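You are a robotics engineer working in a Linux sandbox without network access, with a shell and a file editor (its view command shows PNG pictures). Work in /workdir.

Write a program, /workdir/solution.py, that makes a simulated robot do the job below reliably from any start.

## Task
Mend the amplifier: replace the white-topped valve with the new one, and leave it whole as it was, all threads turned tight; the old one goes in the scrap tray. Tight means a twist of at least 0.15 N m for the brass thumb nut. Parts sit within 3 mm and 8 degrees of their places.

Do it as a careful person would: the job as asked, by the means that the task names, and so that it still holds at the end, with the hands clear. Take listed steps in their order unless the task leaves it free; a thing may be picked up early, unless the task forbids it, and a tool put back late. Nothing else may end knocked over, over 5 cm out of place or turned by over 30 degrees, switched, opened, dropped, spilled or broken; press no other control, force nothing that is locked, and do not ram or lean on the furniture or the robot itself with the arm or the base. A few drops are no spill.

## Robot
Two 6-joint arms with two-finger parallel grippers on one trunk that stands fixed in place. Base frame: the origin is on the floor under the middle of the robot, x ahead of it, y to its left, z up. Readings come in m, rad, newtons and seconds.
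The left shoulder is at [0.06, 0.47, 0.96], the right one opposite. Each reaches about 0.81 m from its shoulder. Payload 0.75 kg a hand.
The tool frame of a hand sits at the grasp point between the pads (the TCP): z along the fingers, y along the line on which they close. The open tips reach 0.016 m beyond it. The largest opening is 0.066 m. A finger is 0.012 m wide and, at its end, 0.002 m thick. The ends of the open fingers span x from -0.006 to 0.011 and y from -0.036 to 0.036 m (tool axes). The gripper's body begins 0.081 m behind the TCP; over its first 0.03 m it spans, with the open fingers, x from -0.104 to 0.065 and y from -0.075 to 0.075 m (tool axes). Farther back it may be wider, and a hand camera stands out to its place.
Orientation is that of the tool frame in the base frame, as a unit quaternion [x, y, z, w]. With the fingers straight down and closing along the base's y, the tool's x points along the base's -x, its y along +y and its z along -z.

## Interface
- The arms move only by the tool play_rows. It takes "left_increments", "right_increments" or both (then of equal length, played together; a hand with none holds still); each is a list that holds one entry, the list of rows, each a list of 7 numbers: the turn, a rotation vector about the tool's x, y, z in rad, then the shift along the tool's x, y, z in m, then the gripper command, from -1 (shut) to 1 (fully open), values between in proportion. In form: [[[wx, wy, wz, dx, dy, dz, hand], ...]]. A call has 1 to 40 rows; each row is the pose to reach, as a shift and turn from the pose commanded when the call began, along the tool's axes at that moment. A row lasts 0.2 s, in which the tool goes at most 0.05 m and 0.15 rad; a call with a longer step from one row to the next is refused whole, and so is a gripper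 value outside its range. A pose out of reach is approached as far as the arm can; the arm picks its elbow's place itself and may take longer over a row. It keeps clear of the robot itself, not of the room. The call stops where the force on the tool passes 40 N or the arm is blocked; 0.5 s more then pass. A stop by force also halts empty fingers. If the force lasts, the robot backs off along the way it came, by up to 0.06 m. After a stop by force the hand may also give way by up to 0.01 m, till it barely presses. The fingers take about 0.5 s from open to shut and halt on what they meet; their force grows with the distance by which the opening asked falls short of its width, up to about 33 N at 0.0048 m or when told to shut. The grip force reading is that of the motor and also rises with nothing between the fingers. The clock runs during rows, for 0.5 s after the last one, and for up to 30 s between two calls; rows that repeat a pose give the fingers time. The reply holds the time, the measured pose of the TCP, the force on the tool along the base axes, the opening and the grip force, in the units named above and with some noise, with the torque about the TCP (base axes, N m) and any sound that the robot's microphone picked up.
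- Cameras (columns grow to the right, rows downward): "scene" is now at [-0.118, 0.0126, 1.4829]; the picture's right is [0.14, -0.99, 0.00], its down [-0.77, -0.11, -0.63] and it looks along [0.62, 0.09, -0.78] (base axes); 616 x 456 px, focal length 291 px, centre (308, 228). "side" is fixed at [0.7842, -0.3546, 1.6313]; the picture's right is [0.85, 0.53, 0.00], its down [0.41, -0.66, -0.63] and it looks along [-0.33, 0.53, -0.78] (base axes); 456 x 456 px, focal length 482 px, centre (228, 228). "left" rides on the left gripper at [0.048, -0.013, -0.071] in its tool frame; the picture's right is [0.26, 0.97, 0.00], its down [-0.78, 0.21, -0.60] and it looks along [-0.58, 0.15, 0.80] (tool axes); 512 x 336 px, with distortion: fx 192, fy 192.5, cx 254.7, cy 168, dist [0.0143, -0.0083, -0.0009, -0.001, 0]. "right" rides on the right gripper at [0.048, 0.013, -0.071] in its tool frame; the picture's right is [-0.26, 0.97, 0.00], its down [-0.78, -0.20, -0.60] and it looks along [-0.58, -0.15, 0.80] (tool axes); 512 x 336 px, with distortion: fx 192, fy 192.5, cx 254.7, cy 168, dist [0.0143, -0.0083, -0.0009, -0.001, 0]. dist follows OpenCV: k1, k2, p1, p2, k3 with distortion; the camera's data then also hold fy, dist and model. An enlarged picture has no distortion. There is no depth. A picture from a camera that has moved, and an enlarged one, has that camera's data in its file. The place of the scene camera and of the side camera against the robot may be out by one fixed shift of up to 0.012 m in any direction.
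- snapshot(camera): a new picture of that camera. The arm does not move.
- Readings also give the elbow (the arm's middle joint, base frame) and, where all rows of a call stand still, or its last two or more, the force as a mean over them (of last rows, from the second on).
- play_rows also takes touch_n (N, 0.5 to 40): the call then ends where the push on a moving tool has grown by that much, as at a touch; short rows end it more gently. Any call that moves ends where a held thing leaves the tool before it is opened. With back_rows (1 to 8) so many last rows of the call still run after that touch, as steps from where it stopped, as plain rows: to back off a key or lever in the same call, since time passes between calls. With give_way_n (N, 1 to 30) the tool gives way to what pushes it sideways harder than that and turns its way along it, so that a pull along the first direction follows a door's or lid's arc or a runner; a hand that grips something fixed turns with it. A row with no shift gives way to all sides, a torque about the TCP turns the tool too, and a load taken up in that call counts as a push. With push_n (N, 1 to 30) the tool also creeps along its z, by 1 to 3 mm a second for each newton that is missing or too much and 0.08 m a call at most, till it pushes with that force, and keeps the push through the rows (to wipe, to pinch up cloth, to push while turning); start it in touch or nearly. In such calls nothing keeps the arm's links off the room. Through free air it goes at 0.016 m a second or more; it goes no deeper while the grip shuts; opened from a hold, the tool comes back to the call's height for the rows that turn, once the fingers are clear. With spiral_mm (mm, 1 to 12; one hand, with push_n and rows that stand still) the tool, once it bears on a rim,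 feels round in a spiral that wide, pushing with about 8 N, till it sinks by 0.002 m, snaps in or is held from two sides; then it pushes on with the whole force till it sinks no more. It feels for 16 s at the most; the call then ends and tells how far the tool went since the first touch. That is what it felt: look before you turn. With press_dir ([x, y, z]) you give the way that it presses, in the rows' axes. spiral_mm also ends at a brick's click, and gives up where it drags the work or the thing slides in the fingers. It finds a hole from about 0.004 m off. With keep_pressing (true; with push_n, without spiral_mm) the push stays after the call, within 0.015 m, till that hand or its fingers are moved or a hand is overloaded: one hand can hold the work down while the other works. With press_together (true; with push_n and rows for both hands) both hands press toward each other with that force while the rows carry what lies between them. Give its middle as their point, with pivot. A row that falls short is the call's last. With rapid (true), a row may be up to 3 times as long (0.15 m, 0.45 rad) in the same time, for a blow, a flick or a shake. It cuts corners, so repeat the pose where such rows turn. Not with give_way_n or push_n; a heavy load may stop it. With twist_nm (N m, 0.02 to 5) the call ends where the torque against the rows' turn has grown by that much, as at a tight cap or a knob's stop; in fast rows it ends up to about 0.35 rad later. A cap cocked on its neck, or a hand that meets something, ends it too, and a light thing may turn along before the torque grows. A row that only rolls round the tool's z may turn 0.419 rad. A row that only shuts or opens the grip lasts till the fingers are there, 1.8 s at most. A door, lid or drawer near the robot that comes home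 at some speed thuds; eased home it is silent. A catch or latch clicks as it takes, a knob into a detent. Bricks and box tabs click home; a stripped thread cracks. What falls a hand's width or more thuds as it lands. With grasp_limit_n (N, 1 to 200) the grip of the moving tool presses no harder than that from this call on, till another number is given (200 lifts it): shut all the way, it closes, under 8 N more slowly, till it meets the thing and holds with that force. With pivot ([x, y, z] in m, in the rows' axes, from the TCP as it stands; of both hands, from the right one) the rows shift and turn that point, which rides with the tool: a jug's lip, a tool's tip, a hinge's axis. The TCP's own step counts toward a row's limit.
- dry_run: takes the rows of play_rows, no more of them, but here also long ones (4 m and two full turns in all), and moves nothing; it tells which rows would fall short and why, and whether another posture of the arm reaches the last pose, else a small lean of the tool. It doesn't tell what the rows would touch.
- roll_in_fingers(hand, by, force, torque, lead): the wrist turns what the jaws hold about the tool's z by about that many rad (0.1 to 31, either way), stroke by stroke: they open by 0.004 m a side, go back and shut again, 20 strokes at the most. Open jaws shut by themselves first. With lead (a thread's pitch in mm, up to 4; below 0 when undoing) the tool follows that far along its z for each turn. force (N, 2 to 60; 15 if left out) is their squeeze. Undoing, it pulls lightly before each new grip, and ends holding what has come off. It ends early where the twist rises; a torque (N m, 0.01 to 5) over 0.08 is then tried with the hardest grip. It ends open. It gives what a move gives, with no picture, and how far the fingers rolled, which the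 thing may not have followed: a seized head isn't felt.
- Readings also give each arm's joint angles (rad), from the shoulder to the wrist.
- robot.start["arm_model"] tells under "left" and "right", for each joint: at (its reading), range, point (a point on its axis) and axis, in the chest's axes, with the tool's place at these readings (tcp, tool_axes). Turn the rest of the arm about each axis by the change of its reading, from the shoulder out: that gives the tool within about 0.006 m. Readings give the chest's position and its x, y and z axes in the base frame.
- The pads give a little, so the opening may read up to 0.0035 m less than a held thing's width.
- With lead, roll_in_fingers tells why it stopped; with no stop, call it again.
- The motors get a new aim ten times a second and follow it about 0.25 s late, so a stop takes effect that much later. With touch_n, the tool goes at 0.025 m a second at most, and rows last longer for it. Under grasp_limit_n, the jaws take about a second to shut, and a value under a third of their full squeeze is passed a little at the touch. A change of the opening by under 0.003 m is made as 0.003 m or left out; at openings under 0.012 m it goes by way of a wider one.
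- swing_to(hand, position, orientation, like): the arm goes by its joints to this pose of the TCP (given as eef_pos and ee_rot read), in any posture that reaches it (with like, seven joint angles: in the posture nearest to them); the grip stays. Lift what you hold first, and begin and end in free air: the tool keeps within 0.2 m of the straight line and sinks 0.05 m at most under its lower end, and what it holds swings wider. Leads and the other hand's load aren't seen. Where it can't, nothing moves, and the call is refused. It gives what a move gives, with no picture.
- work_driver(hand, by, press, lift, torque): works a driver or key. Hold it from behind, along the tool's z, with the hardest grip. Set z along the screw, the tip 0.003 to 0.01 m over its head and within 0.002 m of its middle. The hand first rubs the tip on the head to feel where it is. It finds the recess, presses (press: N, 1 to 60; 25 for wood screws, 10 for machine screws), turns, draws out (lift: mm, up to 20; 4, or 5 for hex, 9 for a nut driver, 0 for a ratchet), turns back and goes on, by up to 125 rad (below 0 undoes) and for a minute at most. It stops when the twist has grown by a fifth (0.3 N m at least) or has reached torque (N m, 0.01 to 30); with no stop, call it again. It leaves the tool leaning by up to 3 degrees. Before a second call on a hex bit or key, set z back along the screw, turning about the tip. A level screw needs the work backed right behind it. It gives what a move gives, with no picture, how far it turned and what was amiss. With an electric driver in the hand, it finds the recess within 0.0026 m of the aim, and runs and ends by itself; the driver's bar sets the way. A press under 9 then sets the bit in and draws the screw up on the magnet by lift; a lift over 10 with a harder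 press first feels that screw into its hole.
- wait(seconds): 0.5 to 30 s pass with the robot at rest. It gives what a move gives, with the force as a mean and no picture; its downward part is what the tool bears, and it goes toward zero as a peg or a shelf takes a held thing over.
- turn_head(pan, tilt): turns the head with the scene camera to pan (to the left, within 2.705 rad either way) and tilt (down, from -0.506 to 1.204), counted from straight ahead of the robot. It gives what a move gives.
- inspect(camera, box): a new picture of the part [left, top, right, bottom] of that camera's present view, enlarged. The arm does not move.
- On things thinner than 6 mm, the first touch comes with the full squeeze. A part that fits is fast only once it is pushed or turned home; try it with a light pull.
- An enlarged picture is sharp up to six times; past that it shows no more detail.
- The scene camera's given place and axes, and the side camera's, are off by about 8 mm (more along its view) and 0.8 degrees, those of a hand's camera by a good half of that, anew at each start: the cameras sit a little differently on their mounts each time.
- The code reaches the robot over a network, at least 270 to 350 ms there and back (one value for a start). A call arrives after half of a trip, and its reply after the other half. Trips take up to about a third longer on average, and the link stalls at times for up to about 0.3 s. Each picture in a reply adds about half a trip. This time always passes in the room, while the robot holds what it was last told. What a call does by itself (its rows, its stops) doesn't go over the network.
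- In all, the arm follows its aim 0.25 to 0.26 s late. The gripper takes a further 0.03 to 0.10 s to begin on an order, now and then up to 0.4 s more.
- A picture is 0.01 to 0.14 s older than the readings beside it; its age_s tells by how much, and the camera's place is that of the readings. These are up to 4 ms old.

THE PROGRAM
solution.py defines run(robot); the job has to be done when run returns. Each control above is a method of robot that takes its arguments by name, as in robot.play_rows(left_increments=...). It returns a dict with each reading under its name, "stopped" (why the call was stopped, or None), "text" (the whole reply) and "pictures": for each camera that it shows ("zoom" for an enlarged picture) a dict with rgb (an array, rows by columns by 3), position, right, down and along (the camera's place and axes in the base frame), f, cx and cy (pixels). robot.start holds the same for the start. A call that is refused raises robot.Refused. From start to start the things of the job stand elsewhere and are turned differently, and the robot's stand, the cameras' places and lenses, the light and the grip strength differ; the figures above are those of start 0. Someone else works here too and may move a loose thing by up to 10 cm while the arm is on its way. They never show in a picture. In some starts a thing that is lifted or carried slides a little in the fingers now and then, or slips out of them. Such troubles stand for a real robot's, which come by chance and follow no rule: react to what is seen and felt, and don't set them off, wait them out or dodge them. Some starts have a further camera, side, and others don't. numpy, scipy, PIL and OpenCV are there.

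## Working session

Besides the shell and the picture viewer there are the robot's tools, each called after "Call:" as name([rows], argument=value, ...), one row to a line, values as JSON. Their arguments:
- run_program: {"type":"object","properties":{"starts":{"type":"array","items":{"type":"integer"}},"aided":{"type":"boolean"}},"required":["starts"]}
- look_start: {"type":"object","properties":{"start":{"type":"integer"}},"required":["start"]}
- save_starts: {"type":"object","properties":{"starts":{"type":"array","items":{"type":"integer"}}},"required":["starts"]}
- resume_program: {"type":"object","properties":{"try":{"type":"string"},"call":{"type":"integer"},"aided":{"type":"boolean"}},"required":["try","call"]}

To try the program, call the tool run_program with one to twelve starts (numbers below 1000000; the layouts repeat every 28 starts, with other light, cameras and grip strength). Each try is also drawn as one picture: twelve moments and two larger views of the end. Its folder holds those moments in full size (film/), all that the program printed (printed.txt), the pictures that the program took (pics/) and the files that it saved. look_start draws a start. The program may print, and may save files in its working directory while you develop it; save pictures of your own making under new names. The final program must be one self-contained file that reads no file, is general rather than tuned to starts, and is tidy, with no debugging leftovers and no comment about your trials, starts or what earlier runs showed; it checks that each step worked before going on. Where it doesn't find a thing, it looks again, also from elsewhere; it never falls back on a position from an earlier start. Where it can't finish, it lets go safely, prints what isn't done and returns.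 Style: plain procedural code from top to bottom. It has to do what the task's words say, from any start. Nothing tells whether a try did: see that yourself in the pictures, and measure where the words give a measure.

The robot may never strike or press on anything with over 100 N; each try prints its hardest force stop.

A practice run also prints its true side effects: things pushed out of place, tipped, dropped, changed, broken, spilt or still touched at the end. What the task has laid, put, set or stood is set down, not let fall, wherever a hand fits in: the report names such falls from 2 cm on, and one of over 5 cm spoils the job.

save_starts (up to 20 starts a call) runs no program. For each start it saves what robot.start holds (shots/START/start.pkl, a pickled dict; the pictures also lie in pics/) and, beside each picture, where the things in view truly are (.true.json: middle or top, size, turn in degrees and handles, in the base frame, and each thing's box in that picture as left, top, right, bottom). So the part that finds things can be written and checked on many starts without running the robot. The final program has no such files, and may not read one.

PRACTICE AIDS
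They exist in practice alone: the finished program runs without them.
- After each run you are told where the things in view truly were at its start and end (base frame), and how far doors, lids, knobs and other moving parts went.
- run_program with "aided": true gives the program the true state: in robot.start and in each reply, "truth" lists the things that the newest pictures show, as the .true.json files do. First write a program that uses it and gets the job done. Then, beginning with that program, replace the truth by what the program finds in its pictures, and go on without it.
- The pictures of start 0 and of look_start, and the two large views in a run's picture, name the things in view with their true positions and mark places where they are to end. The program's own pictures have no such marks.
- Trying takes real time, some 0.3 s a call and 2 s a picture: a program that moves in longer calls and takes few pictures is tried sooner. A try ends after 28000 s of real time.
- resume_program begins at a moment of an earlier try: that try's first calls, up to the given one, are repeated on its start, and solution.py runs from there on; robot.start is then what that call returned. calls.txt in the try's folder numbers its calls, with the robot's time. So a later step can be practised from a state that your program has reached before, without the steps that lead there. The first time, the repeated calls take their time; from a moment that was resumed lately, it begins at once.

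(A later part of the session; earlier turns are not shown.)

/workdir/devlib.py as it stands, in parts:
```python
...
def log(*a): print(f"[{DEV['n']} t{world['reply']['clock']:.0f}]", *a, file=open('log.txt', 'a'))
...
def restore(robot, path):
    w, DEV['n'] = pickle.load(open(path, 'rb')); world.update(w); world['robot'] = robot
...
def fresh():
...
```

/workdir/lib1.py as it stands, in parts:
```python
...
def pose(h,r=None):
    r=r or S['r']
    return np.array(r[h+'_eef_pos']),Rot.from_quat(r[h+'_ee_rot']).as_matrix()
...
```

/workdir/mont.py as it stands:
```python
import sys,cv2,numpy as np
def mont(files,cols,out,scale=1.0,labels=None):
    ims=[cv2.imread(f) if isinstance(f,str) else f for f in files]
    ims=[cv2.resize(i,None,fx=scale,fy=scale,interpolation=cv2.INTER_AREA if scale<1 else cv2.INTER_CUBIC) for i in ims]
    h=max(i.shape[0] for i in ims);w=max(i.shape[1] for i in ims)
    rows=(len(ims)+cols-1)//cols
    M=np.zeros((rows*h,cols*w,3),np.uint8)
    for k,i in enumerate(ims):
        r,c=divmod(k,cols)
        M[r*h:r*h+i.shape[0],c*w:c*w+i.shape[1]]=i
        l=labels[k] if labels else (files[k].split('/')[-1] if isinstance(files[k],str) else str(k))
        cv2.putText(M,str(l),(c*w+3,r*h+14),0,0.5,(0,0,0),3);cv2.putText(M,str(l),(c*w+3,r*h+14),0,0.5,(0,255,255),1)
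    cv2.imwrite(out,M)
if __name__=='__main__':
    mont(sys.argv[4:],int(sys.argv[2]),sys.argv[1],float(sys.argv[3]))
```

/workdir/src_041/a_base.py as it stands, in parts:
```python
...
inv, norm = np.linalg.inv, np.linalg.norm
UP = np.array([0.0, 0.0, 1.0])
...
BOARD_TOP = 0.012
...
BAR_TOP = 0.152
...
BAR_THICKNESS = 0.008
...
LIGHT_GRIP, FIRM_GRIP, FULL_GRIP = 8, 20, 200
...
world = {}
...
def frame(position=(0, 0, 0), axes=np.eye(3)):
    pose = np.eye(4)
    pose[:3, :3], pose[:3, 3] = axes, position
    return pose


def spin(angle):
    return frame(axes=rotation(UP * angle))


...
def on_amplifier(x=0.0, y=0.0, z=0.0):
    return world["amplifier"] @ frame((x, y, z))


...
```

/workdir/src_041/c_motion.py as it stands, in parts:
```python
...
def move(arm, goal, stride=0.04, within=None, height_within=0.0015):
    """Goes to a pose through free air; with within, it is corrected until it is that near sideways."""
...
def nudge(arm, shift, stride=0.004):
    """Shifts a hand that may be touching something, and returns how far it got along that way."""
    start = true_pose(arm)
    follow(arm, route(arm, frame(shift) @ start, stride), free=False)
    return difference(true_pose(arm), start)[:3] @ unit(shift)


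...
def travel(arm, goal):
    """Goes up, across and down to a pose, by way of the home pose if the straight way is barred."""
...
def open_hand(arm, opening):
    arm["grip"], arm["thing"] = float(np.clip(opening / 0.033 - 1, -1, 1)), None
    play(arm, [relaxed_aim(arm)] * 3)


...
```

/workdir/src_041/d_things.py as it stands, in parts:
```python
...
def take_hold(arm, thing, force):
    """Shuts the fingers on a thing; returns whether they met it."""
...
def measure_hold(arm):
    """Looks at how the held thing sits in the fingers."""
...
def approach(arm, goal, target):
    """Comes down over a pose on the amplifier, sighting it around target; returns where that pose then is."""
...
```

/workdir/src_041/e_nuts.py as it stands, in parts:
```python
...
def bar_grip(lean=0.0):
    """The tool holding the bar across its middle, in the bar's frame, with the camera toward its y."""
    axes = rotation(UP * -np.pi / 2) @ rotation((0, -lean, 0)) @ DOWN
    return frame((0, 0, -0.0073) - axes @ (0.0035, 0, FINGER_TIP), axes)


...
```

```bash
cd /workdir; cat src/f_valves.py src/b_vision.py
```

```text
# ---------------------------------------------------------------- the valves

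def seat(side, height=0.0):
    """The pose of a valve that stands that high over its seat, with its y along the fingers' closing line."""
    return on_amplifier(0, side * SOCKET_Y, VALVE_SEAT + height) @ spin(-np.pi / 2)


def top_grip():
    """The left hand reaching down over a valve's top, in the valve's frame."""
    axes = rotation((0, -TOP_GRIP_LEAN, 0)) @ DOWN
    return frame((0, 0, 0.053) - axes @ (0.0035, 0, FINGER_TIP), axes)


def cross_grip(station=0.036, slant=0.0):
    """The right hand across a valve, in the valve's frame; a positive slant turns the top away from the wrist."""
    axes = rotation((0, np.pi / 2 - slant, 0))
    return frame((0, 0, station) - axes @ (0.0035, 0, 0.0055), axes)


def valve_grips(arm, valve, misses):
    pose = squared(valve["pose"], np.cross(valve["pose"][:3, 2], -UP))
    upright = pose[2, 2] > 0.7
    stations = np.roll([0.036, 0.02, 0.05, 0.066], -misses)
    options = []
    for rank, station in enumerate(stations):
        for slant in np.radians(np.arange(-45, 46, 7.5)):
            for about in np.radians(np.arange(-180, 180, 20) if upright else np.arange(-40, 41, 5)):
                for askew in (0, -0.14, 0.14):
                    grip = pose @ spin(about) @ cross_grip(station, slant) @ spin(askew)
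                    cost = 0.4 * rank + abs(slant) + (slant < -0.2) + 3 * abs(askew) + 3 * abs(grip[2, 1])
                    if grip[2, 2] < -0.6 and (askew == 0 or grip[:3, 0] @ outward(arm, grip[:3, 3]) > 0.7):
                        options.append((cost, grip))
    return options


def suits_handover(held):
    """Whether a valve in the right hand offers its top to the left one."""
    station = (np.array([0.0035, 0, 0.0055]) - held[:3, 3]) @ held[:3, 2]
    return -0.22 < held[2, 2] < 0.65 and held[0, 2] < 0 and station < 0.045


def lying(point, yaw, slant=0.0, about=0.0):
    """A valve lying with its middle at a point and its top toward yaw."""
    return frame(point) @ spin(yaw) @ frame(axes=rotation((0, np.pi / 2 + slant, 0))) @ spin(about) @ frame((0, 0, -0.047))


def lay_aside(arm):
    """Lays the held valve down to the right of the chassis, clear of the tray."""
    options = []
    for y in (-0.17, -0.2, -0.23, -0.33, -0.36, -0.39):
        point = on_amplifier(-0.01, y, VALVE_RADIUS + BOARD_TOP * (y > -0.28))[:3, 3]
        for yaw in ALL_ROUND[np.abs(np.sin(ALL_ROUND)) < 0.6]:
            for rise in (0, 0.1, 0.2):
                pose = lying(point + 0.04 * rise * UP, yaw, -rise)
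                line = apply(inv(world["tray"]["pose"]) @ pose, np.outer((0, 0.5, 1), UP * VALVE_LENGTH))
                if (np.abs(line[:, :2]) > (0.095, 0.07)).any(axis=1).all():
                    options.append((abs(np.sin(yaw)) + 8 * rise - 2 * y, pose @ inv(arm["held"])))
    set_down(arm, choose(arm, options, 0.046), 0.014)


def hand_over(giver, taker):
    """Passes a valve between the hands, which meet in a V over the right end of the board."""
    valve, outward_lean = giver["thing"], rotation((0, -0.3, 0))
    place = on_amplifier(0.03, -0.19, 0.19) @ frame(axes=outward_lean @ rotation((-np.pi / 4, 0, 0))) @ frame((0, 0, -0.05))
    places = {"left": place, "right": place @ spin(np.pi / 2)}
    grip = top_grip() if taker is world["left"] else cross_grip()
    stand_by(taker)
    travel(giver, places[giver["name"]] @ inv(giver["held"]))
    measure_hold(giver)
    open_hand(taker, 0.05)
    valve["pose"] = true_pose(giver) @ giver["held"]
    for distance in (0.065, 0.045, 0.015):
        valve["pose"] = squared(valve["pose"], places[taker["name"]][:3, 1])
        move(taker, backed(valve["pose"] @ grip, distance), 0.025, 0.003, 0.003)
        if sight(taker, valve) is None:
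            raise Trouble(f"the {taker['name']} hand does not see the valve that it is to take")
    move(taker, squared(valve["pose"], places[taker["name"]][:3, 1]) @ grip, 0.01, 0.001)
    if not take_hold(taker, valve, FIRM_GRIP):
        raise Trouble(f"the {taker['name']} hand missed the valve")
    open_hand(giver, 0.048)
    move(giver, backed(true_pose(giver), 0.06), 0.015)
    stand_by(giver)
    measure_hold(taker)


def white_topped_side(arm):
    """Which of the two valves has the white top."""
    approach(arm, seat(0, 0.04) @ top_grip(), (0, 0, BAR_TOP - 0.03))
    camera = photograph(arm, seat(0, VALVE_LENGTH)[:3, 3], 400)
    keep(camera, 'tops')  #DEV
    shades = {side: whiteness(camera, seat(side)) for side in (-1, 1)}
    log('tops', shades)  #DEV
    side = max(shades, key=shades.get)
    if shades[side] < 1.3 * shades[-side]:
        raise Trouble("neither valve has a clearly white top")
    return side


def grip_in_socket(arm, valve, side, height=0.0):
    """Takes hold of a valve that stands in a socket."""
    open_hand(arm, 0.046)
    approach(arm, seat(side, 0.025) @ top_grip(), (0, side * SOCKET_Y, SOCKET_TOP))
    move(arm, seat(side, 0.02) @ top_grip(), 0.01, 0.002)
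    sighted_place(arm, (0, side * SOCKET_Y, SOCKET_TOP))
    move(arm, seat(side, height) @ top_grip(), 0.01, 0.001)
    valve.update(pose=seat(side, height), lost=False)
    if not take_hold(arm, valve, FULL_GRIP):
        raise Trouble(f"the {valve['name']} was not gripped")


def pull_old_valve(arm, side):
    """Pulls harder and harder until the valve is heard or felt to leave its socket."""
    valve, world["heard"] = world["old valve"], ""
    grip_in_socket(arm, valve, side)
    arm["thing"] = None
    for pull in (0.022, 0.032, 0.045, 0.06):
        risen = nudge(arm, pull * UP)
        log('pull', pull, np.round(risen, 4), reading(arm, 'force'), world['heard'])  #DEV
        if "pop" in world["heard"] or risen > 0.012:
            break
    if "pop" not in world["heard"] and (sight(arm, valve) or 0) < 0.008:
        raise Trouble("the old valve does not leave its socket")
    world["valves"].discard(side)
    arm["thing"] = valve
    nudge(arm, max(0.025 - risen, 0.004) * UP)
    measure_hold(arm)


def lay_in_tray(arm):
    tray = world["tray"]
    for _ in range(6):
        if tray["lost"]:
            find(arm, tray)
        floor = tray["pose"] @ frame((0, 0, VALVE_RADIUS - TRAY_DEPTH))
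        options = [(2 * abs(slant) + abs(about), floor @ lying((0, 0, 0), yaw, slant, about) @ inv(arm["held"]))
                   for yaw in (0, np.pi) for slant in (0, -0.08, 0.08, -0.16, 0.16) for about in np.arange(-0.3, 0.31, 0.05)]
        options = [(cost + 0.1 * pose[:3, 0] @ outward(arm, pose[:3, 3]), pose) for cost, pose in options]
        goal = choose(arm, options, 0.04)
        travel(arm, within_reach(arm, raised(goal, 0.08) @ frame((0.03, 0, 0))))
        goal = inv(tray["pose"]) @ goal @ arm["held"]
        shift = sight(arm, tray)
        if shift is not None and shift < 0.015:
            measure_hold(arm)
            set_down(arm, tray["pose"] @ goal @ inv(arm["held"]), 0.01)
            return
    raise Trouble("the tray does not stay in sight")


def lies_in_tray(arm, valve):
    """Looks at a loose valve and at the tray, and tells whether the one lies in the other."""
    open_hand(arm, 0.066)
    for thing in (valve, world["tray"]):
        if thing["lost"] or sight(arm, thing) is None:
            find(arm, thing)
    place = apply(inv(world["tray"]["pose"]), middle_of(valve))
    log('in tray', np.round(place * 1e3))  #DEV
    return abs(place[0]) < 0.03 and abs(place[1]) < 0.03 and place[2] < 0.003


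def scrap_old_valve():
    left, right, valve = world["left"], world["right"], world["old valve"]
    if world["tray"]["pose"] is None:
        find(right, world["tray"])
    if len(world["valves"]) == 2:
        stand_by(right)
        world["side"] = white_topped_side(left)
        pull_old_valve(left, world["side"])
        checkpoint('pulled')  #DEV
    if left["thing"]:
        hand_over(left, right)
        checkpoint('oldright')  #DEV
    if right["thing"] or not lies_in_tray(right, valve):
        pick_up(right, valve, valve_grips, FIRM_GRIP)
        lay_in_tray(right)
        move(right, within_reach(right, raised(true_pose(right), 0.05) @ frame((0.02, 0, 0))))
        if not lies_in_tray(right, valve):
            raise Trouble("the old valve does not lie in the tray")


def valve_offset(arm, side):
    """Where the held valve's end is against its seat, from new looks at both."""
    sighted_place(arm, (0, side * SOCKET_Y, SOCKET_TOP))
    measure_hold(arm)
    log('valve at', np.round(difference(true_pose(arm) @ arm['held'], seat(side)) * [1e3, 1e3, 1e3, 57, 57, 57], 1), tr('valve')[1:])  #DEV
    return difference(true_pose(arm) @ arm["held"], seat(side))[:3]


def enter_socket(arm, side):
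    """Lowers the spigot onto the socket's hole; where it stops on the rim it is lifted and tried a little aside."""
    above = SOCKET_TOP - VALVE_SEAT + 0.01
    approach(arm, seat(side, above - 0.005) @ inv(arm["held"]), (0, side * SOCKET_Y, SOCKET_TOP))
    for x, y in SEEKING:
        move(arm, seat(side, above) @ inv(arm["held"]), 0.005, 0.001)
        valve_offset(arm, side)
        advance(arm, frame((x, y, -0.006)) @ seat(side) @ inv(arm["held"]))
        height = valve_offset(arm, side)[2]
        if height < 0.009:
            return
        nudge(arm, (above - height) * UP)
    raise Trouble("the new valve does not go into its socket")


def press_home(arm, side):
    """Presses the valve down until it snaps in; if nothing is heard, a light pull has to leave it there."""
    shut_hand(arm, FULL_GRIP)
    for force in (12, 26, 34, 42, 50, 58):
        press(arm, force)
        if "snap" in world["heard"]:
            break
    else:
        shut_hand(arm, LIGHT_GRIP / 2)
        nudge(arm, 0.01 * UP)
    if valve_offset(arm, side)[2] > 0.0035:
        raise Trouble("the new valve is not fast in its socket")


def fetch_new_valve(left, right, side):
    """Gets the new valve into the left hand: from the bench by way of the right hand, or where it stands in the socket."""
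    valve = world["new valve"]
    if valve["pose"] is not None and not right["thing"] and norm(valve["pose"][:3, 3] - seat(side)[:3, 3]) < 0.01:
        grip_in_socket(left, valve, side, 0.002)
        return
    stand_by(left)
    for _ in range(3):
        pick_up(right, valve, valve_grips, FIRM_GRIP)
        checkpoint('newright')  #DEV
        if suits_handover(right["held"]):
            hand_over(right, left)
            checkpoint('newleft')  #DEV
            return
        lay_aside(right)
    raise Trouble("the new valve sits badly in the right hand")


def fit_new_valve():
    left, side, world["heard"] = world["left"], world["side"], ""
    if not left["thing"]:
        fetch_new_valve(left, world["right"], side)
    if norm(difference(true_pose(left) @ left["held"], seat(side))[:3]) > 0.008:
        enter_socket(left, side)
    press_home(left, side)
    world["valves"].add(side)
    let_go(left, back=0.045)
# ---------------------------------------------------------------- fitting models to pictures

def project(camera, points):
    local = apply(inv(camera["pose"]), points)
    return local[..., :2] / np.maximum(local[..., 2:], 1e-3) * camera["f"] + camera["centre"]


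def sample(image, pixels):
    pixels = pixels.astype(np.float32)
    return cv2.remap(image, pixels[..., 0], pixels[..., 1], cv2.INTER_LINEAR, borderMode=cv2.BORDER_REPLICATE)


def hidden(camera, points, pieces):
    """Which of the points lie behind one of the solid pieces."""
    eye = camera["pose"][:3, 3]
    rays = points - eye
    last = 1 - 0.002 / norm(rays, axis=1)
    result = np.zeros(len(points), bool)
    for faces in (p["faces"] for p in pieces if p["faces"] is not None):
        rate = rays @ faces[:, :3].T
        crossing = (0.0007 - faces[:, 3] - faces[:, :3] @ eye) / np.where(np.abs(rate) < 1e-12, 1e-12, rate)
        enter = np.where(rate < 0, crossing, 0).max(axis=1).clip(0)
        result |= enter < np.minimum(np.where(rate >= 0, crossing, 1).min(axis=1), last)
    return result


def outline(camera, pose, model, step=4.0):
    """Visible outline points of a model: world places, outward normals in the picture, cues and weights."""
    height, width = camera["image"].shape[:2]
    pieces, rows = placed(pose, model), [np.zeros((0, 9))]
    for piece in pieces:
        corners = piece["points"]
        depth = apply(inv(camera["pose"]), corners)[:, 2]
        if not piece["weight"] or depth.min() < 0.004:
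            continue
        pixels = project(camera, corners)
        hull = cv2.convexHull(pixels.astype(np.float32), returnPoints=False)[:, 0]
        sides = pixels[np.roll(hull, -1)] - pixels[hull]
        lengths = norm(sides, axis=1) + 1e-9
        run_up = np.r_[0, np.cumsum(lengths)]
        stations = np.arange(step / 2, run_up[-1], step)
        k = np.searchsorted(run_up, stations) - 1
        a, b, share = hull[k], np.roll(hull, -1)[k], (stations - run_up[k]) / lengths[k]
        share = share * depth[a] / (share * depth[a] + (1 - share) * depth[b])
        points = corners[a] + (corners[b] - corners[a]) * share[:, None]
        spots = project(camera, points)
        keep = (spots > 3).all(axis=1) & (spots < (width - 4, height - 4)).all(axis=1)
        keep &= apply(inv(pose), points)[:, 2] > piece["above"]
        keep[keep] = ~hidden(camera, points[keep], [p for p in pieces if p is not piece] + camera["screens"])
        normals = np.c_[sides[k, 1], -sides[k, 0]] / lengths[k, None]
        rows.append(np.c_[points, normals, np.tile(np.r_[piece["cue"], piece["weight"]], (len(k), 1))][keep])
    rows = np.vstack(rows)
    return rows[:, :3], rows[:, 3:5], rows[:, 5:8], rows[:, 8]


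def contrast(change, cues):
    return np.where(cues.any(axis=1)[:, None], np.einsum("nsc,nc->ns", change, cues), norm(change, axis=2))


def find_edges(camera, pixels, normals, cues, reach):
    """For each outline point, how far along its normal the picture's edge lies, and how clear it is."""
    steps = np.arange(-reach - 1.5, reach + 1.6, 0.5)
    along = np.c_[-normals[:, 1], normals[:, 0]]
    profile = sum(sample(camera["image"], (pixels + k * along)[:, None] + steps[:, None] * normals[:, None])
                  for k in (-1.2, 0, 1.2)) / 3
    edge = contrast(profile[:, :-4] - profile[:, 4:], cues)
    before, middle, after, steps = edge[:, :-2], edge[:, 1:-1], edge[:, 2:], steps[3:-3]
    peaks = (middle >= before) & (middle > after)
    best = (peaks * np.sqrt(middle.clip(0)) * np.exp(-0.5 * (steps / reach) ** 2)).argmax(axis=1)
    a, b, c, found = (values[np.arange(len(best)), best] for values in (before, middle, after, peaks))
    offset = steps[best] + 0.25 * np.clip((a - c) / np.minimum(a - 2 * b + c, -1e-6), -1, 1)
    return offset, np.clip((b - 3) / 15, 0, 1) * found


def edge_slopes(camera, points, normals, centre):
    """How many pixels each outline point moves along its normal for a shift, and for a turn about centre."""
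    seen = apply(inv(camera["pose"]), points)
    slope = np.c_[normals, -(normals * seen[:, :2]).sum(axis=1) / seen[:, 2]] * camera["f"] / seen[:, 2:]
    slope = slope @ camera["pose"][:3, :3].T
    return np.c_[slope, np.cross(points - centre, slope)]


def uncertainty(camera, pose, model, centre):
    """The covariance of a fitted pose's shift and turn, from the edges that the picture shows."""
    points, normals, cues, weights = outline(camera, pose, model)
    offset, clarity = find_edges(camera, project(camera, points), normals, cues, 2)
    slopes = edge_slopes(camera, points, normals, centre) / EDGE_ERROR
    return inv(np.eye(6) + (slopes.T * clarity * weights * (np.abs(offset) < 1)) @ slopes)


def fit(camera, pose, model, spread, about=(0, 0, 0)):
    """Moves a model onto a picture's edges, held to its first pose by spread (for shifts, for turns).

    Returns the pose and the share of the outline that lies on an edge.
    """
    first, prior = pose, np.diag(np.repeat(spread, 3) ** -2.0)
    for reach in (10, 7, 5, 3, 2, 2):
        points, normals, cues, weights = outline(camera, pose, model)
        if len(points) < 24:
            return first, 0.0
        local, pixels = apply(inv(pose), points), project(camera, points)
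        offset, clarity = find_edges(camera, pixels, normals, cues, reach)
        targets = pixels + offset[:, None] * normals
        for tolerance in np.maximum(0.5, reach * 0.5 * 0.7 ** np.arange(5)):
            points, centre = apply(pose, local), apply(pose, about)
            error = ((targets - project(camera, points)) * normals).sum(axis=1)
            jacobian = edge_slopes(camera, points, normals, centre)
            trusted = jacobian.T * clarity * weights / (1 + (error / tolerance) ** 2) ** 2
            pull = prior @ difference(first @ frame(about), pose @ frame(about))
            step = np.linalg.solve(prior + trusted @ jacobian, pull + trusted @ error)
            pose = frame(step[:3]) @ turned_about(pose, step[3:], centre)
    return pose, np.average(clarity * (np.abs(error) < 1), weights=np.minimum(weights, 1))


def slide(camera, pose, model, reach):
    """Shifts a model across the picture, by about reach at most, to where it fits best; returns pose and score."""
    points, normals, cues, weights = outline(camera, pose, model, 6.0)
    if len(points) < 16:
        return pose, 0.0
    scale = camera["f"] / np.median(apply(inv(camera["pose"]), points)[:, 2])
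    step = max(2.0, reach * scale / 20)
    image = cv2.GaussianBlur(camera["image"], (0, 0), 0.75 * step)
    shifts = step * np.mgrid[-20:21, -20:21].reshape(2, -1).T
    inside, outside = (sample(image, (project(camera, points) + way * step * normals)[:, None] + shifts) for way in (-1, 1))
    edges = np.tanh(contrast(inside - outside, cues) / np.where(cues.any(axis=1), 30, 60)[:, None])
    scores = weights @ edges / weights.sum()
    return frame(camera["pose"][:3, :2] @ shifts[scores.argmax()] / scale) @ pose, scores.max()


def overhead(camera, centre, size, pixel):
    """The picture, redrawn as if the camera looked straight down, for a level square around centre."""
    count, eye = int(size / pixel), camera["pose"][:3, 3]
    plane = centre + (np.mgrid[:count, :count].T - count // 2) * pixel @ DOWN[:2]
    pixels = project(camera, plane)
    valid = (pixels > 1).all(axis=2) & (pixels < np.array(camera["image"].shape[1::-1]) - 2).all(axis=2)
    valid[valid] = ~hidden(camera, plane[valid], camera["screens"])
    return {"image": sample(camera["image"], pixels), "pose": frame(eye, DOWN), "f": (eye - centre)[2] / pixel,
            "centre": count // 2 + DOWN[:2] @ (eye - centre) / pixel, "screens": [], "valid": valid, "plane": plane}


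def edge_field(top, cue):
    """Edge directions as complex numbers. With no cue their angles are doubled, so that both senses agree."""
    down, across = np.gradient(cv2.GaussianBlur(top["image"], (0, 0), 1.2), axis=(0, 1))
    slope = (across + 1j * down) * cv2.erode(top["valid"].astype(np.uint8), np.ones((7, 7), np.uint8))[..., None]
    if cue.any():
        return slope @ cue / (np.abs(slope @ cue) + 3)
    return (slope ** 2).sum(axis=2) / ((np.abs(slope) ** 2).sum(axis=2) + 12)


def candidates(camera, model, postures, centre, size, count=4, pixel=0.0012):
    """The likeliest poses of a thing that lies, in one of the postures, within a square around centre."""
    top = overhead(camera, np.asarray(centre, float), size, pixel)
    fields = {tuple(p["cue"]): np.fft.fft2(edge_field(top, p["cue"])) for p in model if p["weight"]}
    shape, scores = top["valid"].shape, []
    for posture in postures:
        points, normals, cues, weights = outline(top, frame(centre) @ posture, model, 1.5)
        columns, rows = (np.round(project(top, points)).astype(int) - shape[0] // 2).T
        inward, spectrum = -normals @ (1, 1j), 0
        for cue, field in fields.items():
            kernel = np.zeros(shape, complex)
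            np.add.at(kernel, (rows, columns), (cues == cue).all(axis=1) * weights * inward ** (1 if any(cue) else 2))
            spectrum = spectrum + field * np.fft.fft2(kernel).conj()
        scores.append(np.fft.ifft2(spectrum).real / weights.sum())
    best, which, found = np.max(scores, axis=0), np.argmax(scores, axis=0), []
    for _ in range(count):
        spot = np.unravel_index(best.argmax(), shape)
        if best[spot] > 0.15:
            found.append(frame(top["plane"][spot]) @ postures[which[spot]])
            log('candidate', np.round(best[spot], 2), top["plane"][spot])  #DEV
            DEV['scores'] = DEV.get('scores', []) + [round(float(best[spot]), 2)]  #DEV
        best[norm(top["plane"] - top["plane"][spot], axis=2) < 0.02] = 0
    return found


def settle(camera, thing, guess, spread):
    """Fits a thing near guess. While that is not convincing, other distances, slants and turns are tried."""
    model = thing["model"]
    best = fit(camera, guess, model, spread, thing["middle"])
    for round_, reach in enumerate((0.01, 0.025, 0.01, 0.01)):
        if best[1] > 0.85 or (round_ > 1 and best[1] < 0.45):
            break
        start = best[0] if round_ > 1 else guess
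        middle = apply(start, thing["middle"])
        sight_line = middle - camera["pose"][:3, 3]
        hinge = unit(np.cross(start[:3, 2], sight_line))
        guesses = [frame(sight_line * stretch) @ turned_about(start, hinge * slant + unit(sight_line) * turn, middle)
                   for stretch in np.array([-0.12, 0, 0.12]) / max(round_, 1) for slant in thing["slants"]
                   for turn in np.array(thing["turns"] if round_ else [0]) / max(round_, 1)]
        guesses = sorted((slide(camera, pose, model, reach) for pose in guesses), key=lambda g: -g[1])
        fits = [fit(camera, pose, model, spread, thing["middle"]) for pose, _ in guesses[:6]]
        best = max([best] + fits, key=lambda f: f[1])
    show([camera], best[0], model, best[1])  #DEV
    return best
```

```bash
cd /workdir; cat lg.sh; ./lg.sh runs/041_start39 170 | grep -v "CHECKPOINT\|^   amp" | sed 's/([-0-9.]*,[-0-9.]*)//g' | awk '/STEP fit the new/{f=1} f' | head -90; ls runs/041_start39 | sed -n 1,1000p | grep -c .; ls runs/041_start39/f02[3-6]*
```

```text
#!/bin/bash
grep -v "fingers\|candidate\|gripped\|] move \|surprise\|left the tool" $1/log.txt | sed 's/np.float64//g; s/  */ /g' | cut -c1-${2:-170} | awk '/ amp /{a=a" "$NF; next} {if(a!=""){print "   amp"a; a=""} print} END{if(a!="")print "   amp"a}'
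[226 t444] STEP fit the new valve
[227 t448] chose 0.0 lean 1.0 crowding 0.0
[231 t453] checked new valve 0.37 [ 0.375 -0.162 0.818]
[232 t453] checked new valve 0.44 [ 0.351 -0.117 0.747]
[233 t453] checked new valve 0.3 [ 0.278 -0.079 0.767]
[234 t453] checked new valve 0.36 [ 0.525 -0.006 0.801]
[235 t453] checked new valve 0.37 [ 0.319 -0.114 0.88 ]
[236 t453] checked new valve 0.33 [0.248 0.068 0.826]
[236 t453] chose 0.0 lean 9.0 crowding 0.0
[239 t494] checked new valve 0.46 [ 0.599 -0.242 0.76 ]
[240 t494] checked new valve 0.23 [ 0.406 -0.069 0.85 ]
[241 t494] checked new valve 0.38 [ 0.372 -0.166 0.849]
[242 t494] checked new valve 0.29 [ 0.511 -0.006 0.808]
[243 t494] checked new valve 0.18 [ 0.313 -0.007 0.889]
[244 t494] checked new valve 0.8 [ 0.405 -0.093 0.855]
[244 t494] whiteness 0.5
[244 t494] chose 0.0 lean 0.0 crowding 0.0
[246 t543] sight new valve 0.79 [-4.2 9.3 -4.4 -0.5 2.9 1.7]
[246 t543] chose 1.69 lean 30.0 crowding 0.0
[250 t556] sight new valve 0.93 [ 15.5 11. -30.7 -4.3 11.1 0.9]
[250 t556] chose 8.48 lean 34.0 crowding 0.0338
[255 t566] sight new valve 0.79 [-11.9 -0.1 -3.2 -16. 0.2 -4.5]
[255 t566] TROUBLE fit_new_valve a pose is out of the right arm's reach
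[257 t574] STEP fit the new valve
[257 t574] chose 0.74 lean 49.0 crowding 0.0
[262 t585] sight new valve 0.71 [ 22.1 -5.5 -10.7 2.2 4.2 -14. ]
[262 t585] chose 15.14 lean 44.0 crowding 0.0696
[267 t602] sight new valve 0.84 [ -4.3 3.6 8.2 -10.4 -27.9 -0.3]
[268 t608] SAID right stopped in row 4 (right hand): the force on the tool passed its limit at 40 N (the readings are from after the stop); the commanded pose is now the 
[269 t609] SAID right stopped in row 4 (right hand): the force on the tool passed its limit at 42 N (the readings are from after the stop); the commanded pose is now the 
[270 t611] SAID right stopped in row 6 (right hand): the force on the tool passed its limit at 47 N (the readings are from after the stop); the commanded pose is now the 
[270 t611] TROUBLE fit_new_valve the right arm was stopped: stopped in row 6 (right hand): the force on the tool passed its limit at 47 N (the readings are from after the
[271 t612] SAID right None :: stops so far: 3, the hardest at 47 N
[272 t614] STEP fit the new valve
[272 t614] chose 0.64 lean 47.0 crowding 0.0
[277 t627] sight new valve 0.71 [ 4.3 -3.8 -10.3 10.1 30.9 2.3]
[277 t627] TROUBLE fit_new_valve a pose is out of the right arm's reach
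[279 t635] STEP fit the new valve
[279 t635] chose 1.02 lean 42.0 crowding 0.0011
[284 t648] sight new valve 0.78 [-19.5 4.2 1.4 -0.6 -5.6 -12.8]
[284 t648] chose 3.26 lean 43.0 crowding 0.0085
[289 t665] sight new valve 0.9 [ 5.4 2.1 5.6 5.3 22.5 -0.4]
[289 t665] TROUBLE fit_new_valve a pose is out of the right arm's reach
[290 t668] TROUBLE free_hands a pose is out of the right arm's reach
[290 t668] STEP fit the new valve
[290 t668] chose 0.49 lean 47.0 crowding 0.0
[295 t681] sight new valve 0.7 [ -8.1 -1.8 -5.1 -4.7 -28.9 5. ]
[296 t687] SAID right stopped in row 6 (right hand): the force on the tool passed its limit at 52 N (the readings are from after the stop); the commanded pose is now the 
[297 t688] SAID right stopped in row 4 (right hand): the force on the tool passed its limit at 52 N (the readings are from after the stop); the commanded pose is now the 
[298 t690] SAID right stopped in row 5 (right hand): the force on the tool passed its limit at 45 N (the readings are from after the stop); the commanded pose is now the 
[298 t690] TROUBLE fit_new_valve the right arm was stopped: stopped in row 5 (right hand): the force on the tool passed its limit at 45 N (the readings are from after the
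[299 t692] SAID right None :: stops so far: 6, the hardest at 52 N
139
runs/041_start39/f0231_034.jpg
runs/041_start39/f0231_035.jpg
runs/041_start39/f0232_036.jpg
runs/041_start39/f0232_037.jpg
runs/041_start39/f0233_038.jpg
runs/041_start39/f0233_039.jpg
runs/041_start39/f0234_040.jpg
runs/041_start39/f0234_041.jpg
runs/041_start39/f0235_042.jpg
runs/041_start39/f0235_043.jpg
runs/041_start39/f0236_044.jpg
runs/041_start39/f0236_045.jpg
runs/041_start39/f0239_046.jpg
runs/041_start39/f0239_047.jpg
runs/041_start39/f0240_048.jpg
runs/041_start39/f0240_049.jpg
runs/041_start39/f0241_050.jpg
runs/041_start39/f0241_051.jpg
runs/041_start39/f0242_052.jpg
runs/041_start39/f0242_053.jpg
runs/041_start39/f0243_054.jpg
runs/041_start39/f0243_055.jpg
runs/041_start39/f0244_056.jpg
runs/041_start39/f0244_057.jpg
runs/041_start39/f0246_058.jpg
runs/041_start39/f0246_059.jpg
runs/041_start39/f0250_060.jpg
runs/041_start39/f0255_061.jpg
runs/041_start39/f0262_062.jpg
runs/041_start39/f0267_063.jpg
```

```bash
cd /workdir; R=runs/041_start39; python3 mont.py /tmp/m.png 3 0.55 $R/f0244_056.jpg $R/f0244_057.jpg $R/f0246_058.jpg $R/f0250_060.jpg $R/f0255_061.jpg $R/f0267_063.jpg; ls $R | grep "^k" | tail -30
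```

```text
k0197_oldvalve.pkl
k0199_oldvalve.pkl
k0206_oldvalve.pkl
k0210_tray.pkl
k0211_oldvalve.pkl
k0225_oldvalve.pkl
k0226_tray.pkl
k0230_search.pkl
k0231_newvalve.pkl
k0232_newvalve.pkl
k0233_newvalve.pkl
k0234_newvalve.pkl
k0235_newvalve.pkl
k0236_newvalve.pkl
k0238_search.pkl
k0239_newvalve.pkl
k0240_newvalve.pkl
k0241_newvalve.pkl
k0242_newvalve.pkl
k0243_newvalve.pkl
k0244_newvalve.pkl
k0246_newvalve.pkl
k0250_newvalve.pkl
k0255_newvalve.pkl
k0262_newvalve.pkl
k0267_newvalve.pkl
k0277_newvalve.pkl
k0284_newvalve.pkl
k0289_newvalve.pkl
k0295_newvalve.pkl
```

View /tmp/m.png

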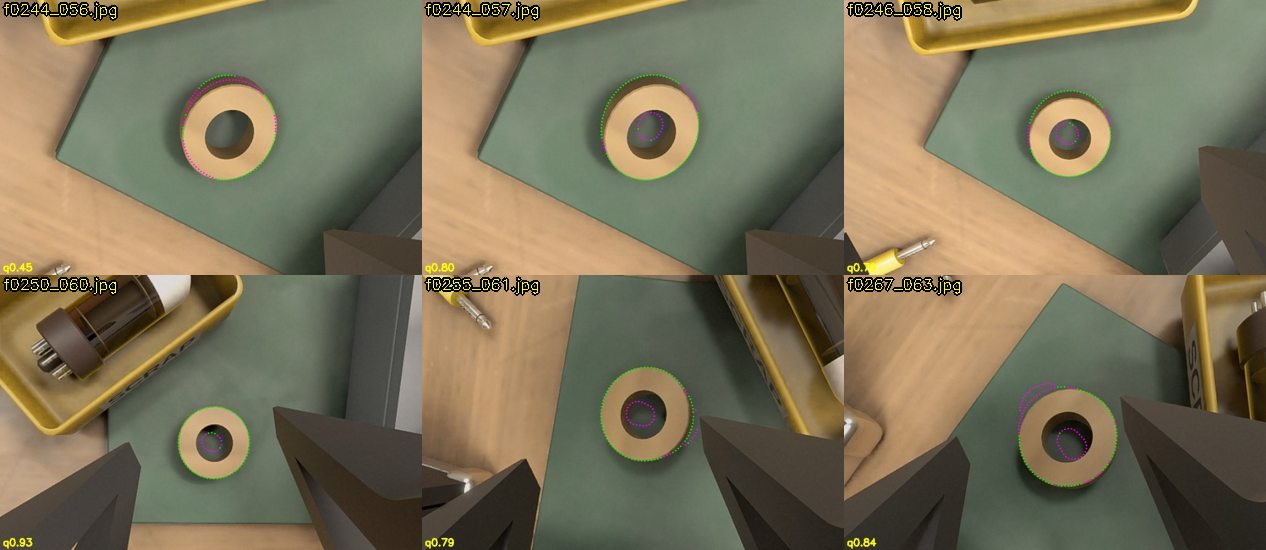

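```bash
cd /workdir; ./lg.sh runs/041_start46 150 | grep -v "^   amp" | sed 's/([-0-9.]*,[-0-9.]*)//g' | awk '/STEP take off the bar/{f=1} f' | head -32; ls runs/041_start46 | grep "^f0" | tail -22 | tr '\n' ' '; ls runs/041_start46/film runs/041_start46/*.png
```

```text
[248 t546] STEP take off the bar
[260 t565] took bar 0.0367
[262 t568] hold bar 0.9 [-0.4 -0.6 -0.3 -0.2 -0. -0.1] at [ 2.4 -0.2 7.9] [ 0.006 -0.012 -1. ]
[262 t568] CHECKPOINT barheld
[266 t576] STEP take off the bar
[267 t578] chose 0.0 lean 0.0 crowding 0.0
[270 t579] checked bar 0.55 [0.285 0.026 0.796]
[271 t579] checked bar 0.53 [0.285 0.058 0.802]
[272 t579] checked bar 0.6 [0.29 0.061 0.829]
[273 t579] checked bar 0.86 [0.401 0.104 0.883]
[273 t579] chose 0.0 lean 1.0 crowding 0.0
[275 t592] sight bar 0.87 [-0.3 0.2 1.1 0.1 0.3 -0.1]
[275 t592] chose 7.78 lean 57.0 crowding 0.0461
[279 t599] sight bar 0.86 [-0.7 -1.7 -0.7 0.3 -0.7 -0.3]
[280 t601] SAID left stopped in row 4 (left hand): the force on the tool passed its limit at 57 N (the readings are from after the stop); the commande
[281 t603] SAID left stopped in row 4 (left hand): the force on the tool passed its limit at 58 N (the readings are from after the stop); the commande
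[282 t604] SAID left stopped in row 4 (left hand): the force on the tool passed its limit at 46 N (the readings are from after the stop); the commande
[282 t604] TROUBLE take_off_bar the left arm was stopped: stopped in row 4 (left hand): the force on the tool passed its limit at 46 N (the readings a
[283 t606] SAID left None :: stops so far: 3, the hardest at 58 N
[284 t608] STEP take off the bar
[284 t608] chose 7.95 lean 62.0 crowding 0.0447
[287 t612] SAID left None :: the left forearm leant on something, up to 17 N | stops so far: 3, the hardest at 58 N
[289 t614] sight bar 0.88 [ 0.3 -0.7 0.2 0.1 -0.3 0.1]
[290 t616] SAID left stopped in row 4 (left hand): the force on the tool passed its limit at 48 N (the readings are from after the stop); the commande
[291 t618] SAID left stopped in row 4 (left hand): the force on the tool passed its limit at 50 N (the readings are from after the stop); the commande
[291 t618] TROUBLE take_off_bar the left arm was stopped: stopped in row 4 (left hand): the force on the tool passed its limit at 50 N (the readings a
[292 t619] SAID left None :: stops so far: 5, the hardest at 58 N
[293 t621] SAID left None :: the left forearm leant on something, up to 7 N | stops so far: 5, the hardest at 58 N
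[293 t621] STEP take off the bar
[293 t621] chose 7.87 lean 62.0 crowding 0.0444
[298 t628] sight bar 0.86 [-0.1 -0.4 -0.3 0.1 -0.2 0. ]
[299 t630] SAID left stopped in row 4 (left hand): the force on the tool passed its limit at 45 N (the readings are from after the stop); the commande
f0022_005.jpg f0023_006.jpg f0023_007.jpg f0068_008.jpg f0084_009.jpg f0086_010.jpg f0087_011.jpg f0087_012.jpg f0235_013.jpg f0252_014.jpg f0254_015.jpg f0262_016.jpg f0270_017.jpg f0271_018.jpg f0272_019.jpg f0273_020.jpg f0275_021.jpg f0279_022.jpg f0289_023.jpg f0298_024.jpg f0307_025.jpg f0314_026.jpg runs/041_start46/film.png

runs/041_start46/film:
00_0s.png
01_22s.png
02_59s.png
03_83s.png
04_124s.png
05_157s.png
06_219s.png
07_272s.png
08_381s.png
09_474s.png
10_621s.png
11_664s.png
```

```bash
cd /workdir; R=runs/041_start46; python3 mont.py /tmp/m.png 2 0.85 $R/f0262_016.jpg $R/f0273_020.jpg $R/f0275_021.jpg $R/f0279_022.jpg; sed -n 260,268p $R/calls.txt | cut -c1-200
```

```text
260 565.4 s play_rows
261 567.9 s play_rows
262 568.2 s inspect
263 570.1 s play_rows
264 572.9 s play_rows
265 574.4 s play_rows
266 576.3 s play_rows
267 577.8 s play_rows
268 579.3 s play_rows
```

View /tmp/m.png

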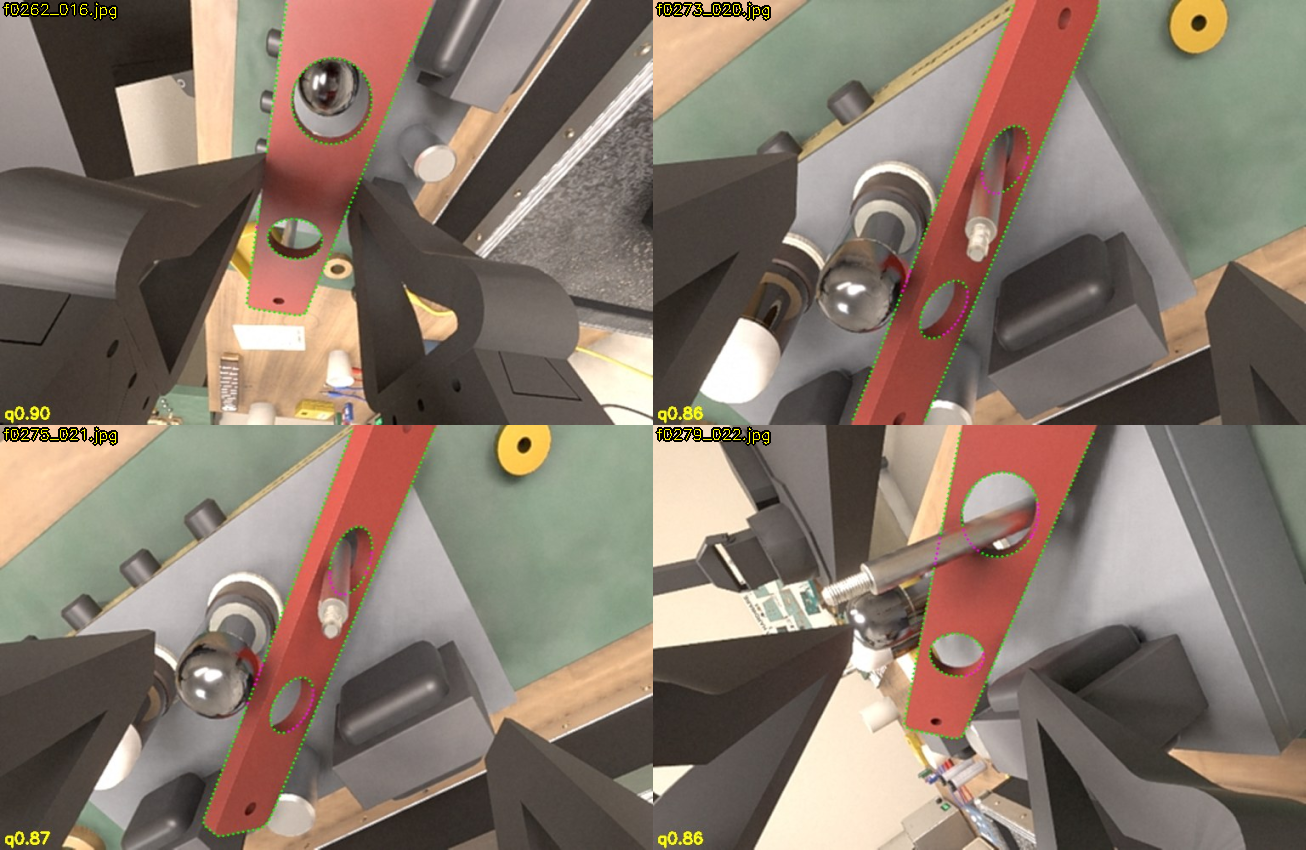

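```bash
cd /workdir; cat e12.py e13.py; grep CHECKPOINT runs/041_start46/log.txt runs/041_start44/log.txt | head -20; cat runs/041_start46/printed.txt | head -8 | cut -c1-200; grep -n "def restore" -A22 src/dev*.py dev*.py 2>/dev/null | grep -v devlib | head -60; ls
```

```text
def run(robot):
    restore(robot, '/workdir/runs/037_start6/cp_fit_the_new_valve.pkl')
    arm, bar = world['left'], world['bar']
    for k in range(4):
        put_on_bar()
        if k == 3: break
        open_hand(arm, 0.056)
        move(arm, approach(arm, on_amplifier(z=BAR_TOP) @ bar_grip(), (0, 0, BAR_TOP)), 0.01, 0.001, 0.001)
        bar.update(pose=on_amplifier(z=BAR_TOP), lost=False)
        take_hold(arm, bar, FULL_GRIP); nudge(arm, 0.025 * UP); world["bar on"] = False; measure_hold(arm)
def run(robot):
    restore(robot, '/workdir/runs/037_start7/cp_put_on_the_right_nut.pkl'); fresh()
    DEV['n'] = 521; world['reply'] = robot.start
    arm, nut = world['left'], world['nut'][1]
    arm['aim'] = read_pose(arm); arm['grip'] = -1.0; nut['lost'] = True
    work(STEPS[9:])
runs/041_start46/log.txt:[8 t8] CHECKPOINT calibrate_the_cameras
runs/041_start46/log.txt:[17 t26] CHECKPOINT find_the_amplifier
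runs/041_start46/log.txt:[80 t164] CHECKPOINT take_off_the_left_nut
runs/041_start46/log.txt:[248 t546] CHECKPOINT take_off_the_right_nut
runs/041_start46/log.txt:[262 t568] CHECKPOINT barheld
runs/041_start44/log.txt:[4 t5] CHECKPOINT calibrate_the_cameras
runs/041_start44/log.txt:[12 t21] CHECKPOINT find_the_amplifier
runs/041_start44/log.txt:[75 t159] CHECKPOINT take_off_the_left_nut
runs/041_start44/log.txt:[222 t494] CHECKPOINT take_off_the_right_nut
runs/041_start44/log.txt:[233 t511] CHECKPOINT barheld
runs/041_start44/log.txt:[245 t532] CHECKPOINT take_off_the_bar
runs/041_start44/log.txt:[277 t594] CHECKPOINT pulled
runs/041_start44/log.txt:[300 t640] CHECKPOINT oldright
runs/041_start44/log.txt:[319 t671] CHECKPOINT scrap_the_old_valve
runs/041_start44/log.txt:[355 t779] CHECKPOINT newright
runs/041_start44/log.txt:[375 t827] CHECKPOINT newleft
runs/041_start44/log.txt:[406 t875] CHECKPOINT fit_the_new_valve
runs/041_start44/log.txt:[478 t975] CHECKPOINT put_on_the_bar
runs/041_start44/log.txt:[517 t1037] CHECKPOINT started-1
runs/041_start44/log.txt:[628 t1297] CHECKPOINT rundown-1
take off the bar: the bar slipped out of the fingers
take off the bar: the left arm was stopped: stopped in row 4 (left hand): the force on the tool passed its limit at 46 N (the readings are from after the stop); the commanded pose is now the measured 
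take off the bar: the left arm was stopped: stopped in row 4 (left hand): the force on the tool passed its limit at 50 N (the readings are from after the stop); the commanded pose is now the measured 
take off the bar: the left arm was stopped: stopped in row 3 (left hand): the force on the tool passed its limit at 48 N (the readings are from after the stop); the commanded pose is now the measured 
take off the bar: the left arm was stopped: stopped in row 4 (left hand): the force on the tool passed its limit at 40 N (the readings are from after the stop); the commanded pose is now the measured 
Not done: take off the bar, scrap the old valve, fit the new valve, put on the bar, put on the right nut, put on the left nut, check the whole
dev.py:37:def restore(robot, path):
dev.py-38-    w, DEV['n'] = pickle.load(open(path, 'rb')); world.update(w); world['robot'] = robot
dev.py-39-class Counted:
dev.py-40-    def __init__(s, r): s.r = r; s.start = r.start; s.Refused = r.Refused
dev.py-41-    def __getattr__(s, k):
dev.py-42-        f = getattr(s.r, k)
dev.py-43-        def g(**kw):
dev.py-44-            out = f(**kw); DEV['n'] += 1; return out
dev.py-45-        return g
dev.py-46-
dev.py-47-def side_view(side):
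dev.py-48-    st = world['robot'].start['pictures']['scene'] if 'scene0' not in world else world['scene0']
dev.py-49-    cam = {'pose': picture_pose(st), 'f': st['f'], 'centre': np.array([st['cx'], st['cy']])}
dev.py-50-    u, v = project(cam, seat(side, 0.04)[:3, 3])
dev.py-51-    p = world['robot'].inspect(camera='scene', box=[int(u - 30), int(v - 26), int(u + 30), int(v + 19)])['pictures']['zoom']
dev.py-52-    cv2.imwrite(f"s{DEV['n']:04d}.jpg", p['rgb'][..., ::-1])
dev.py-53-
dev.py-54-def fresh():
dev.py-55-    old = {k: world[k] for k in ('nut', 'bar', 'tray', 'old valve', 'new valve')}
dev.py-56-    list_things()
dev.py-57-    for k, o in old.items():
dev.py-58-        for a, b in ([(o[s], world['nut'][s]) for s in (-1, 1)] if k == 'nut' else [(o, world[k])]):
dev.py-59-            b.update({x: a[x] for x in ('pose', 'lost', 'height') if x in a})
--
amp_ba.pkl
ampviews.pkl
ana.py
ba.py
ba2.py
build.py
dev.py
devlib.py
e1.py
e10.py
e11.py
e12.py
e13.py
e2.py
e3.py
e4.py
e5.py
e6.py
e7.py
e8.py
e9.py
ed.py
eng.py
exp.py
kv.py
lay.pkl
lg.sh
lib0.py
lib1.py
mont.py
mounts.pkl
pics
plot.py
runs
shots
show.py
solution.py
src
src_037
src_041
src_old
start0
t1.py
t10.py
t11.py
t12.py
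t13.py
t14.py
t15.py
t16.py
t17.py
t18.py
t19.py
t2.py
t20.py
t21.py
t22.py
t23.py
t24.py
t25.py
t26.py
t27.py
t28.py
t29.py
t3.py
t30.py
t4.py
t5.py
t6.py
t7.py
t8.py
t9.py
v
valve_ba.pkl
```

```bash
cd /workdir; grep -l "slipped" runs/*/printed.txt | while read f; do echo $f; grep slipped $f | cut -c1-150; done; for r in runs/041_start*; do echo $r; grep "hold " $r/log.txt | sed 's/([-0-9.]*,[-0-9.]*)//g; s/  */ /g' | awk '{print}' | python3 -c "
import sys,re
for l in sys.stdin:
    m=re.search(r'hold (.*?) ([0-9.]+) \[(.*?)\]',l)
    v=[float(x) for x in m.group(3).split()]
    if max(abs(x) for x in v[:3])>1.8: print('   ',l.strip()[:130])
"; done
```

```text
runs/037_start7/printed.txt
put on the left nut: the nut slipped out of the fingers
runs/041_start44/printed.txt
put on the bar: the bar slipped out of the fingers
runs/041_start46/printed.txt
take off the bar: the bar slipped out of the fingers
runs/041_start32
runs/041_start39
runs/041_start44
runs/041_start46
runs/041_start50
runs/041_start54
```

```bash
cd /workdir; ./lg.sh runs/041_start44 150 | grep -v "^   amp" | sed 's/([-0-9.]*,[-0-9.]*)//g' | awk '/STEP put on the bar/{f=1} f' | head -24; cat > e14.py <<'E'
def run(robot):
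    restore(robot, '/workdir/runs/041_start46/cp_take_off_the_right_nut.pkl'); fresh()
    arm, bar = world['left'], world['bar']
    open_hand(arm, 0.056)
    move(arm, approach(arm, on_amplifier(z=BAR_TOP) @ bar_grip(), (0, 0, BAR_TOP)) @ frame((0, 0, 0.016)), 0.01, 0.001, 0.001)
    bar.update(pose=on_amplifier(z=BAR_TOP), lost=False)
    take_hold(arm, bar, FULL_GRIP); nudge(arm, 0.025 * UP); world["bar on"] = False; measure_hold(arm)
    rest = on_amplifier(0.062, 0.197, BOARD_TOP + BAR_THICKNESS + 0.035) @ spin(np.pi / 2)
    goal = min((rest @ spin(flip) @ inv(arm["held"]) for flip in (0, np.pi)), key=lambda pose: pose[0, 0])
    try:
        travel(arm, goal); measure_hold(arm)
        travel(arm, on_amplifier(z=BAR_TOP + 0.05) @ inv(arm["held"])); measure_hold(arm)
        travel(arm, goal); measure_hold(arm)
    except Trouble as t:
        print(t); log('TROUBLE', t)
E
python3 build.py e14.py
```

```text
[406 t875] STEP put on the bar
[406 t875] chose -2.12 lean 12.0 crowding 0.0031
[411 t883] sight bar 0.99 [-0.8 1.1 -0. 0.3 0.1 0. ]
[414 t886] sight bar 0.99 [-0.1 -0.3 0.1 -0.1 -0. -0. ]
[422 t897] lags (no touch) 1.4 -0.4 0.6 0.4 1.3 1.7
[423 t899] took bar 0.0368
[426 t905] STEP put on the bar
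[427 t906] chose 0.0 lean 0.0 crowding 0.0
[431 t910] checked bar 0.99 [0.546 0.388 0.8 ]
[431 t910] chose 0.5 lean 0.0 crowding 0.0
[434 t916] sight bar 1.0 [-0.5 -0.3 -1.9 2.9 -0.8 -0.1]
[434 t916] chose -0.81 lean 12.0 crowding 0.0096
[439 t924] sight bar 0.99 [-1.1 -0.8 1.1 -2.6 0.5 -0.1]
[442 t927] sight bar 1.0 [-0.4 0. -0.1 -0.2 0. 0. ]
[450 t937] lags (no touch) -0.4 -0.3 -0.0 -0.3 0.7
[451 t939] took bar 0.0368
[453 t941] hold bar 0.95 [ 0.1 -0.3 -0.7 0.4 0. 0.1] at [ 1. -0.2 9.1] [-0.195 0.007 -0.981]
[459 t950] hold bar 0.89 [ 0.1 0.1 0.2 -0. 0.1 0. ] at [ 1.1 -0.1 9.4] [-0.197 0.007 -0.98 ]
[475 t972] lags -0.6 -0.4 1.2 2.8 0.5 -0.1 1.2 0.9 1.1
[476 t972] hold bar 0.93 [-0.1 -0. 0. 0.2 0.5 -0.1] at [ 1. -0.1 9.4] [-0.206 0.01 -0.978]
[476 t972] bar [ 0.5 -0. -0.5 0.2 0.2 -0. ]
[478 t975] CHECKPOINT put_on_the_bar
[478 t975] STEP put on the right nut
[478 t975] chose 0.04 lean 5.0 crowding 0.0
```

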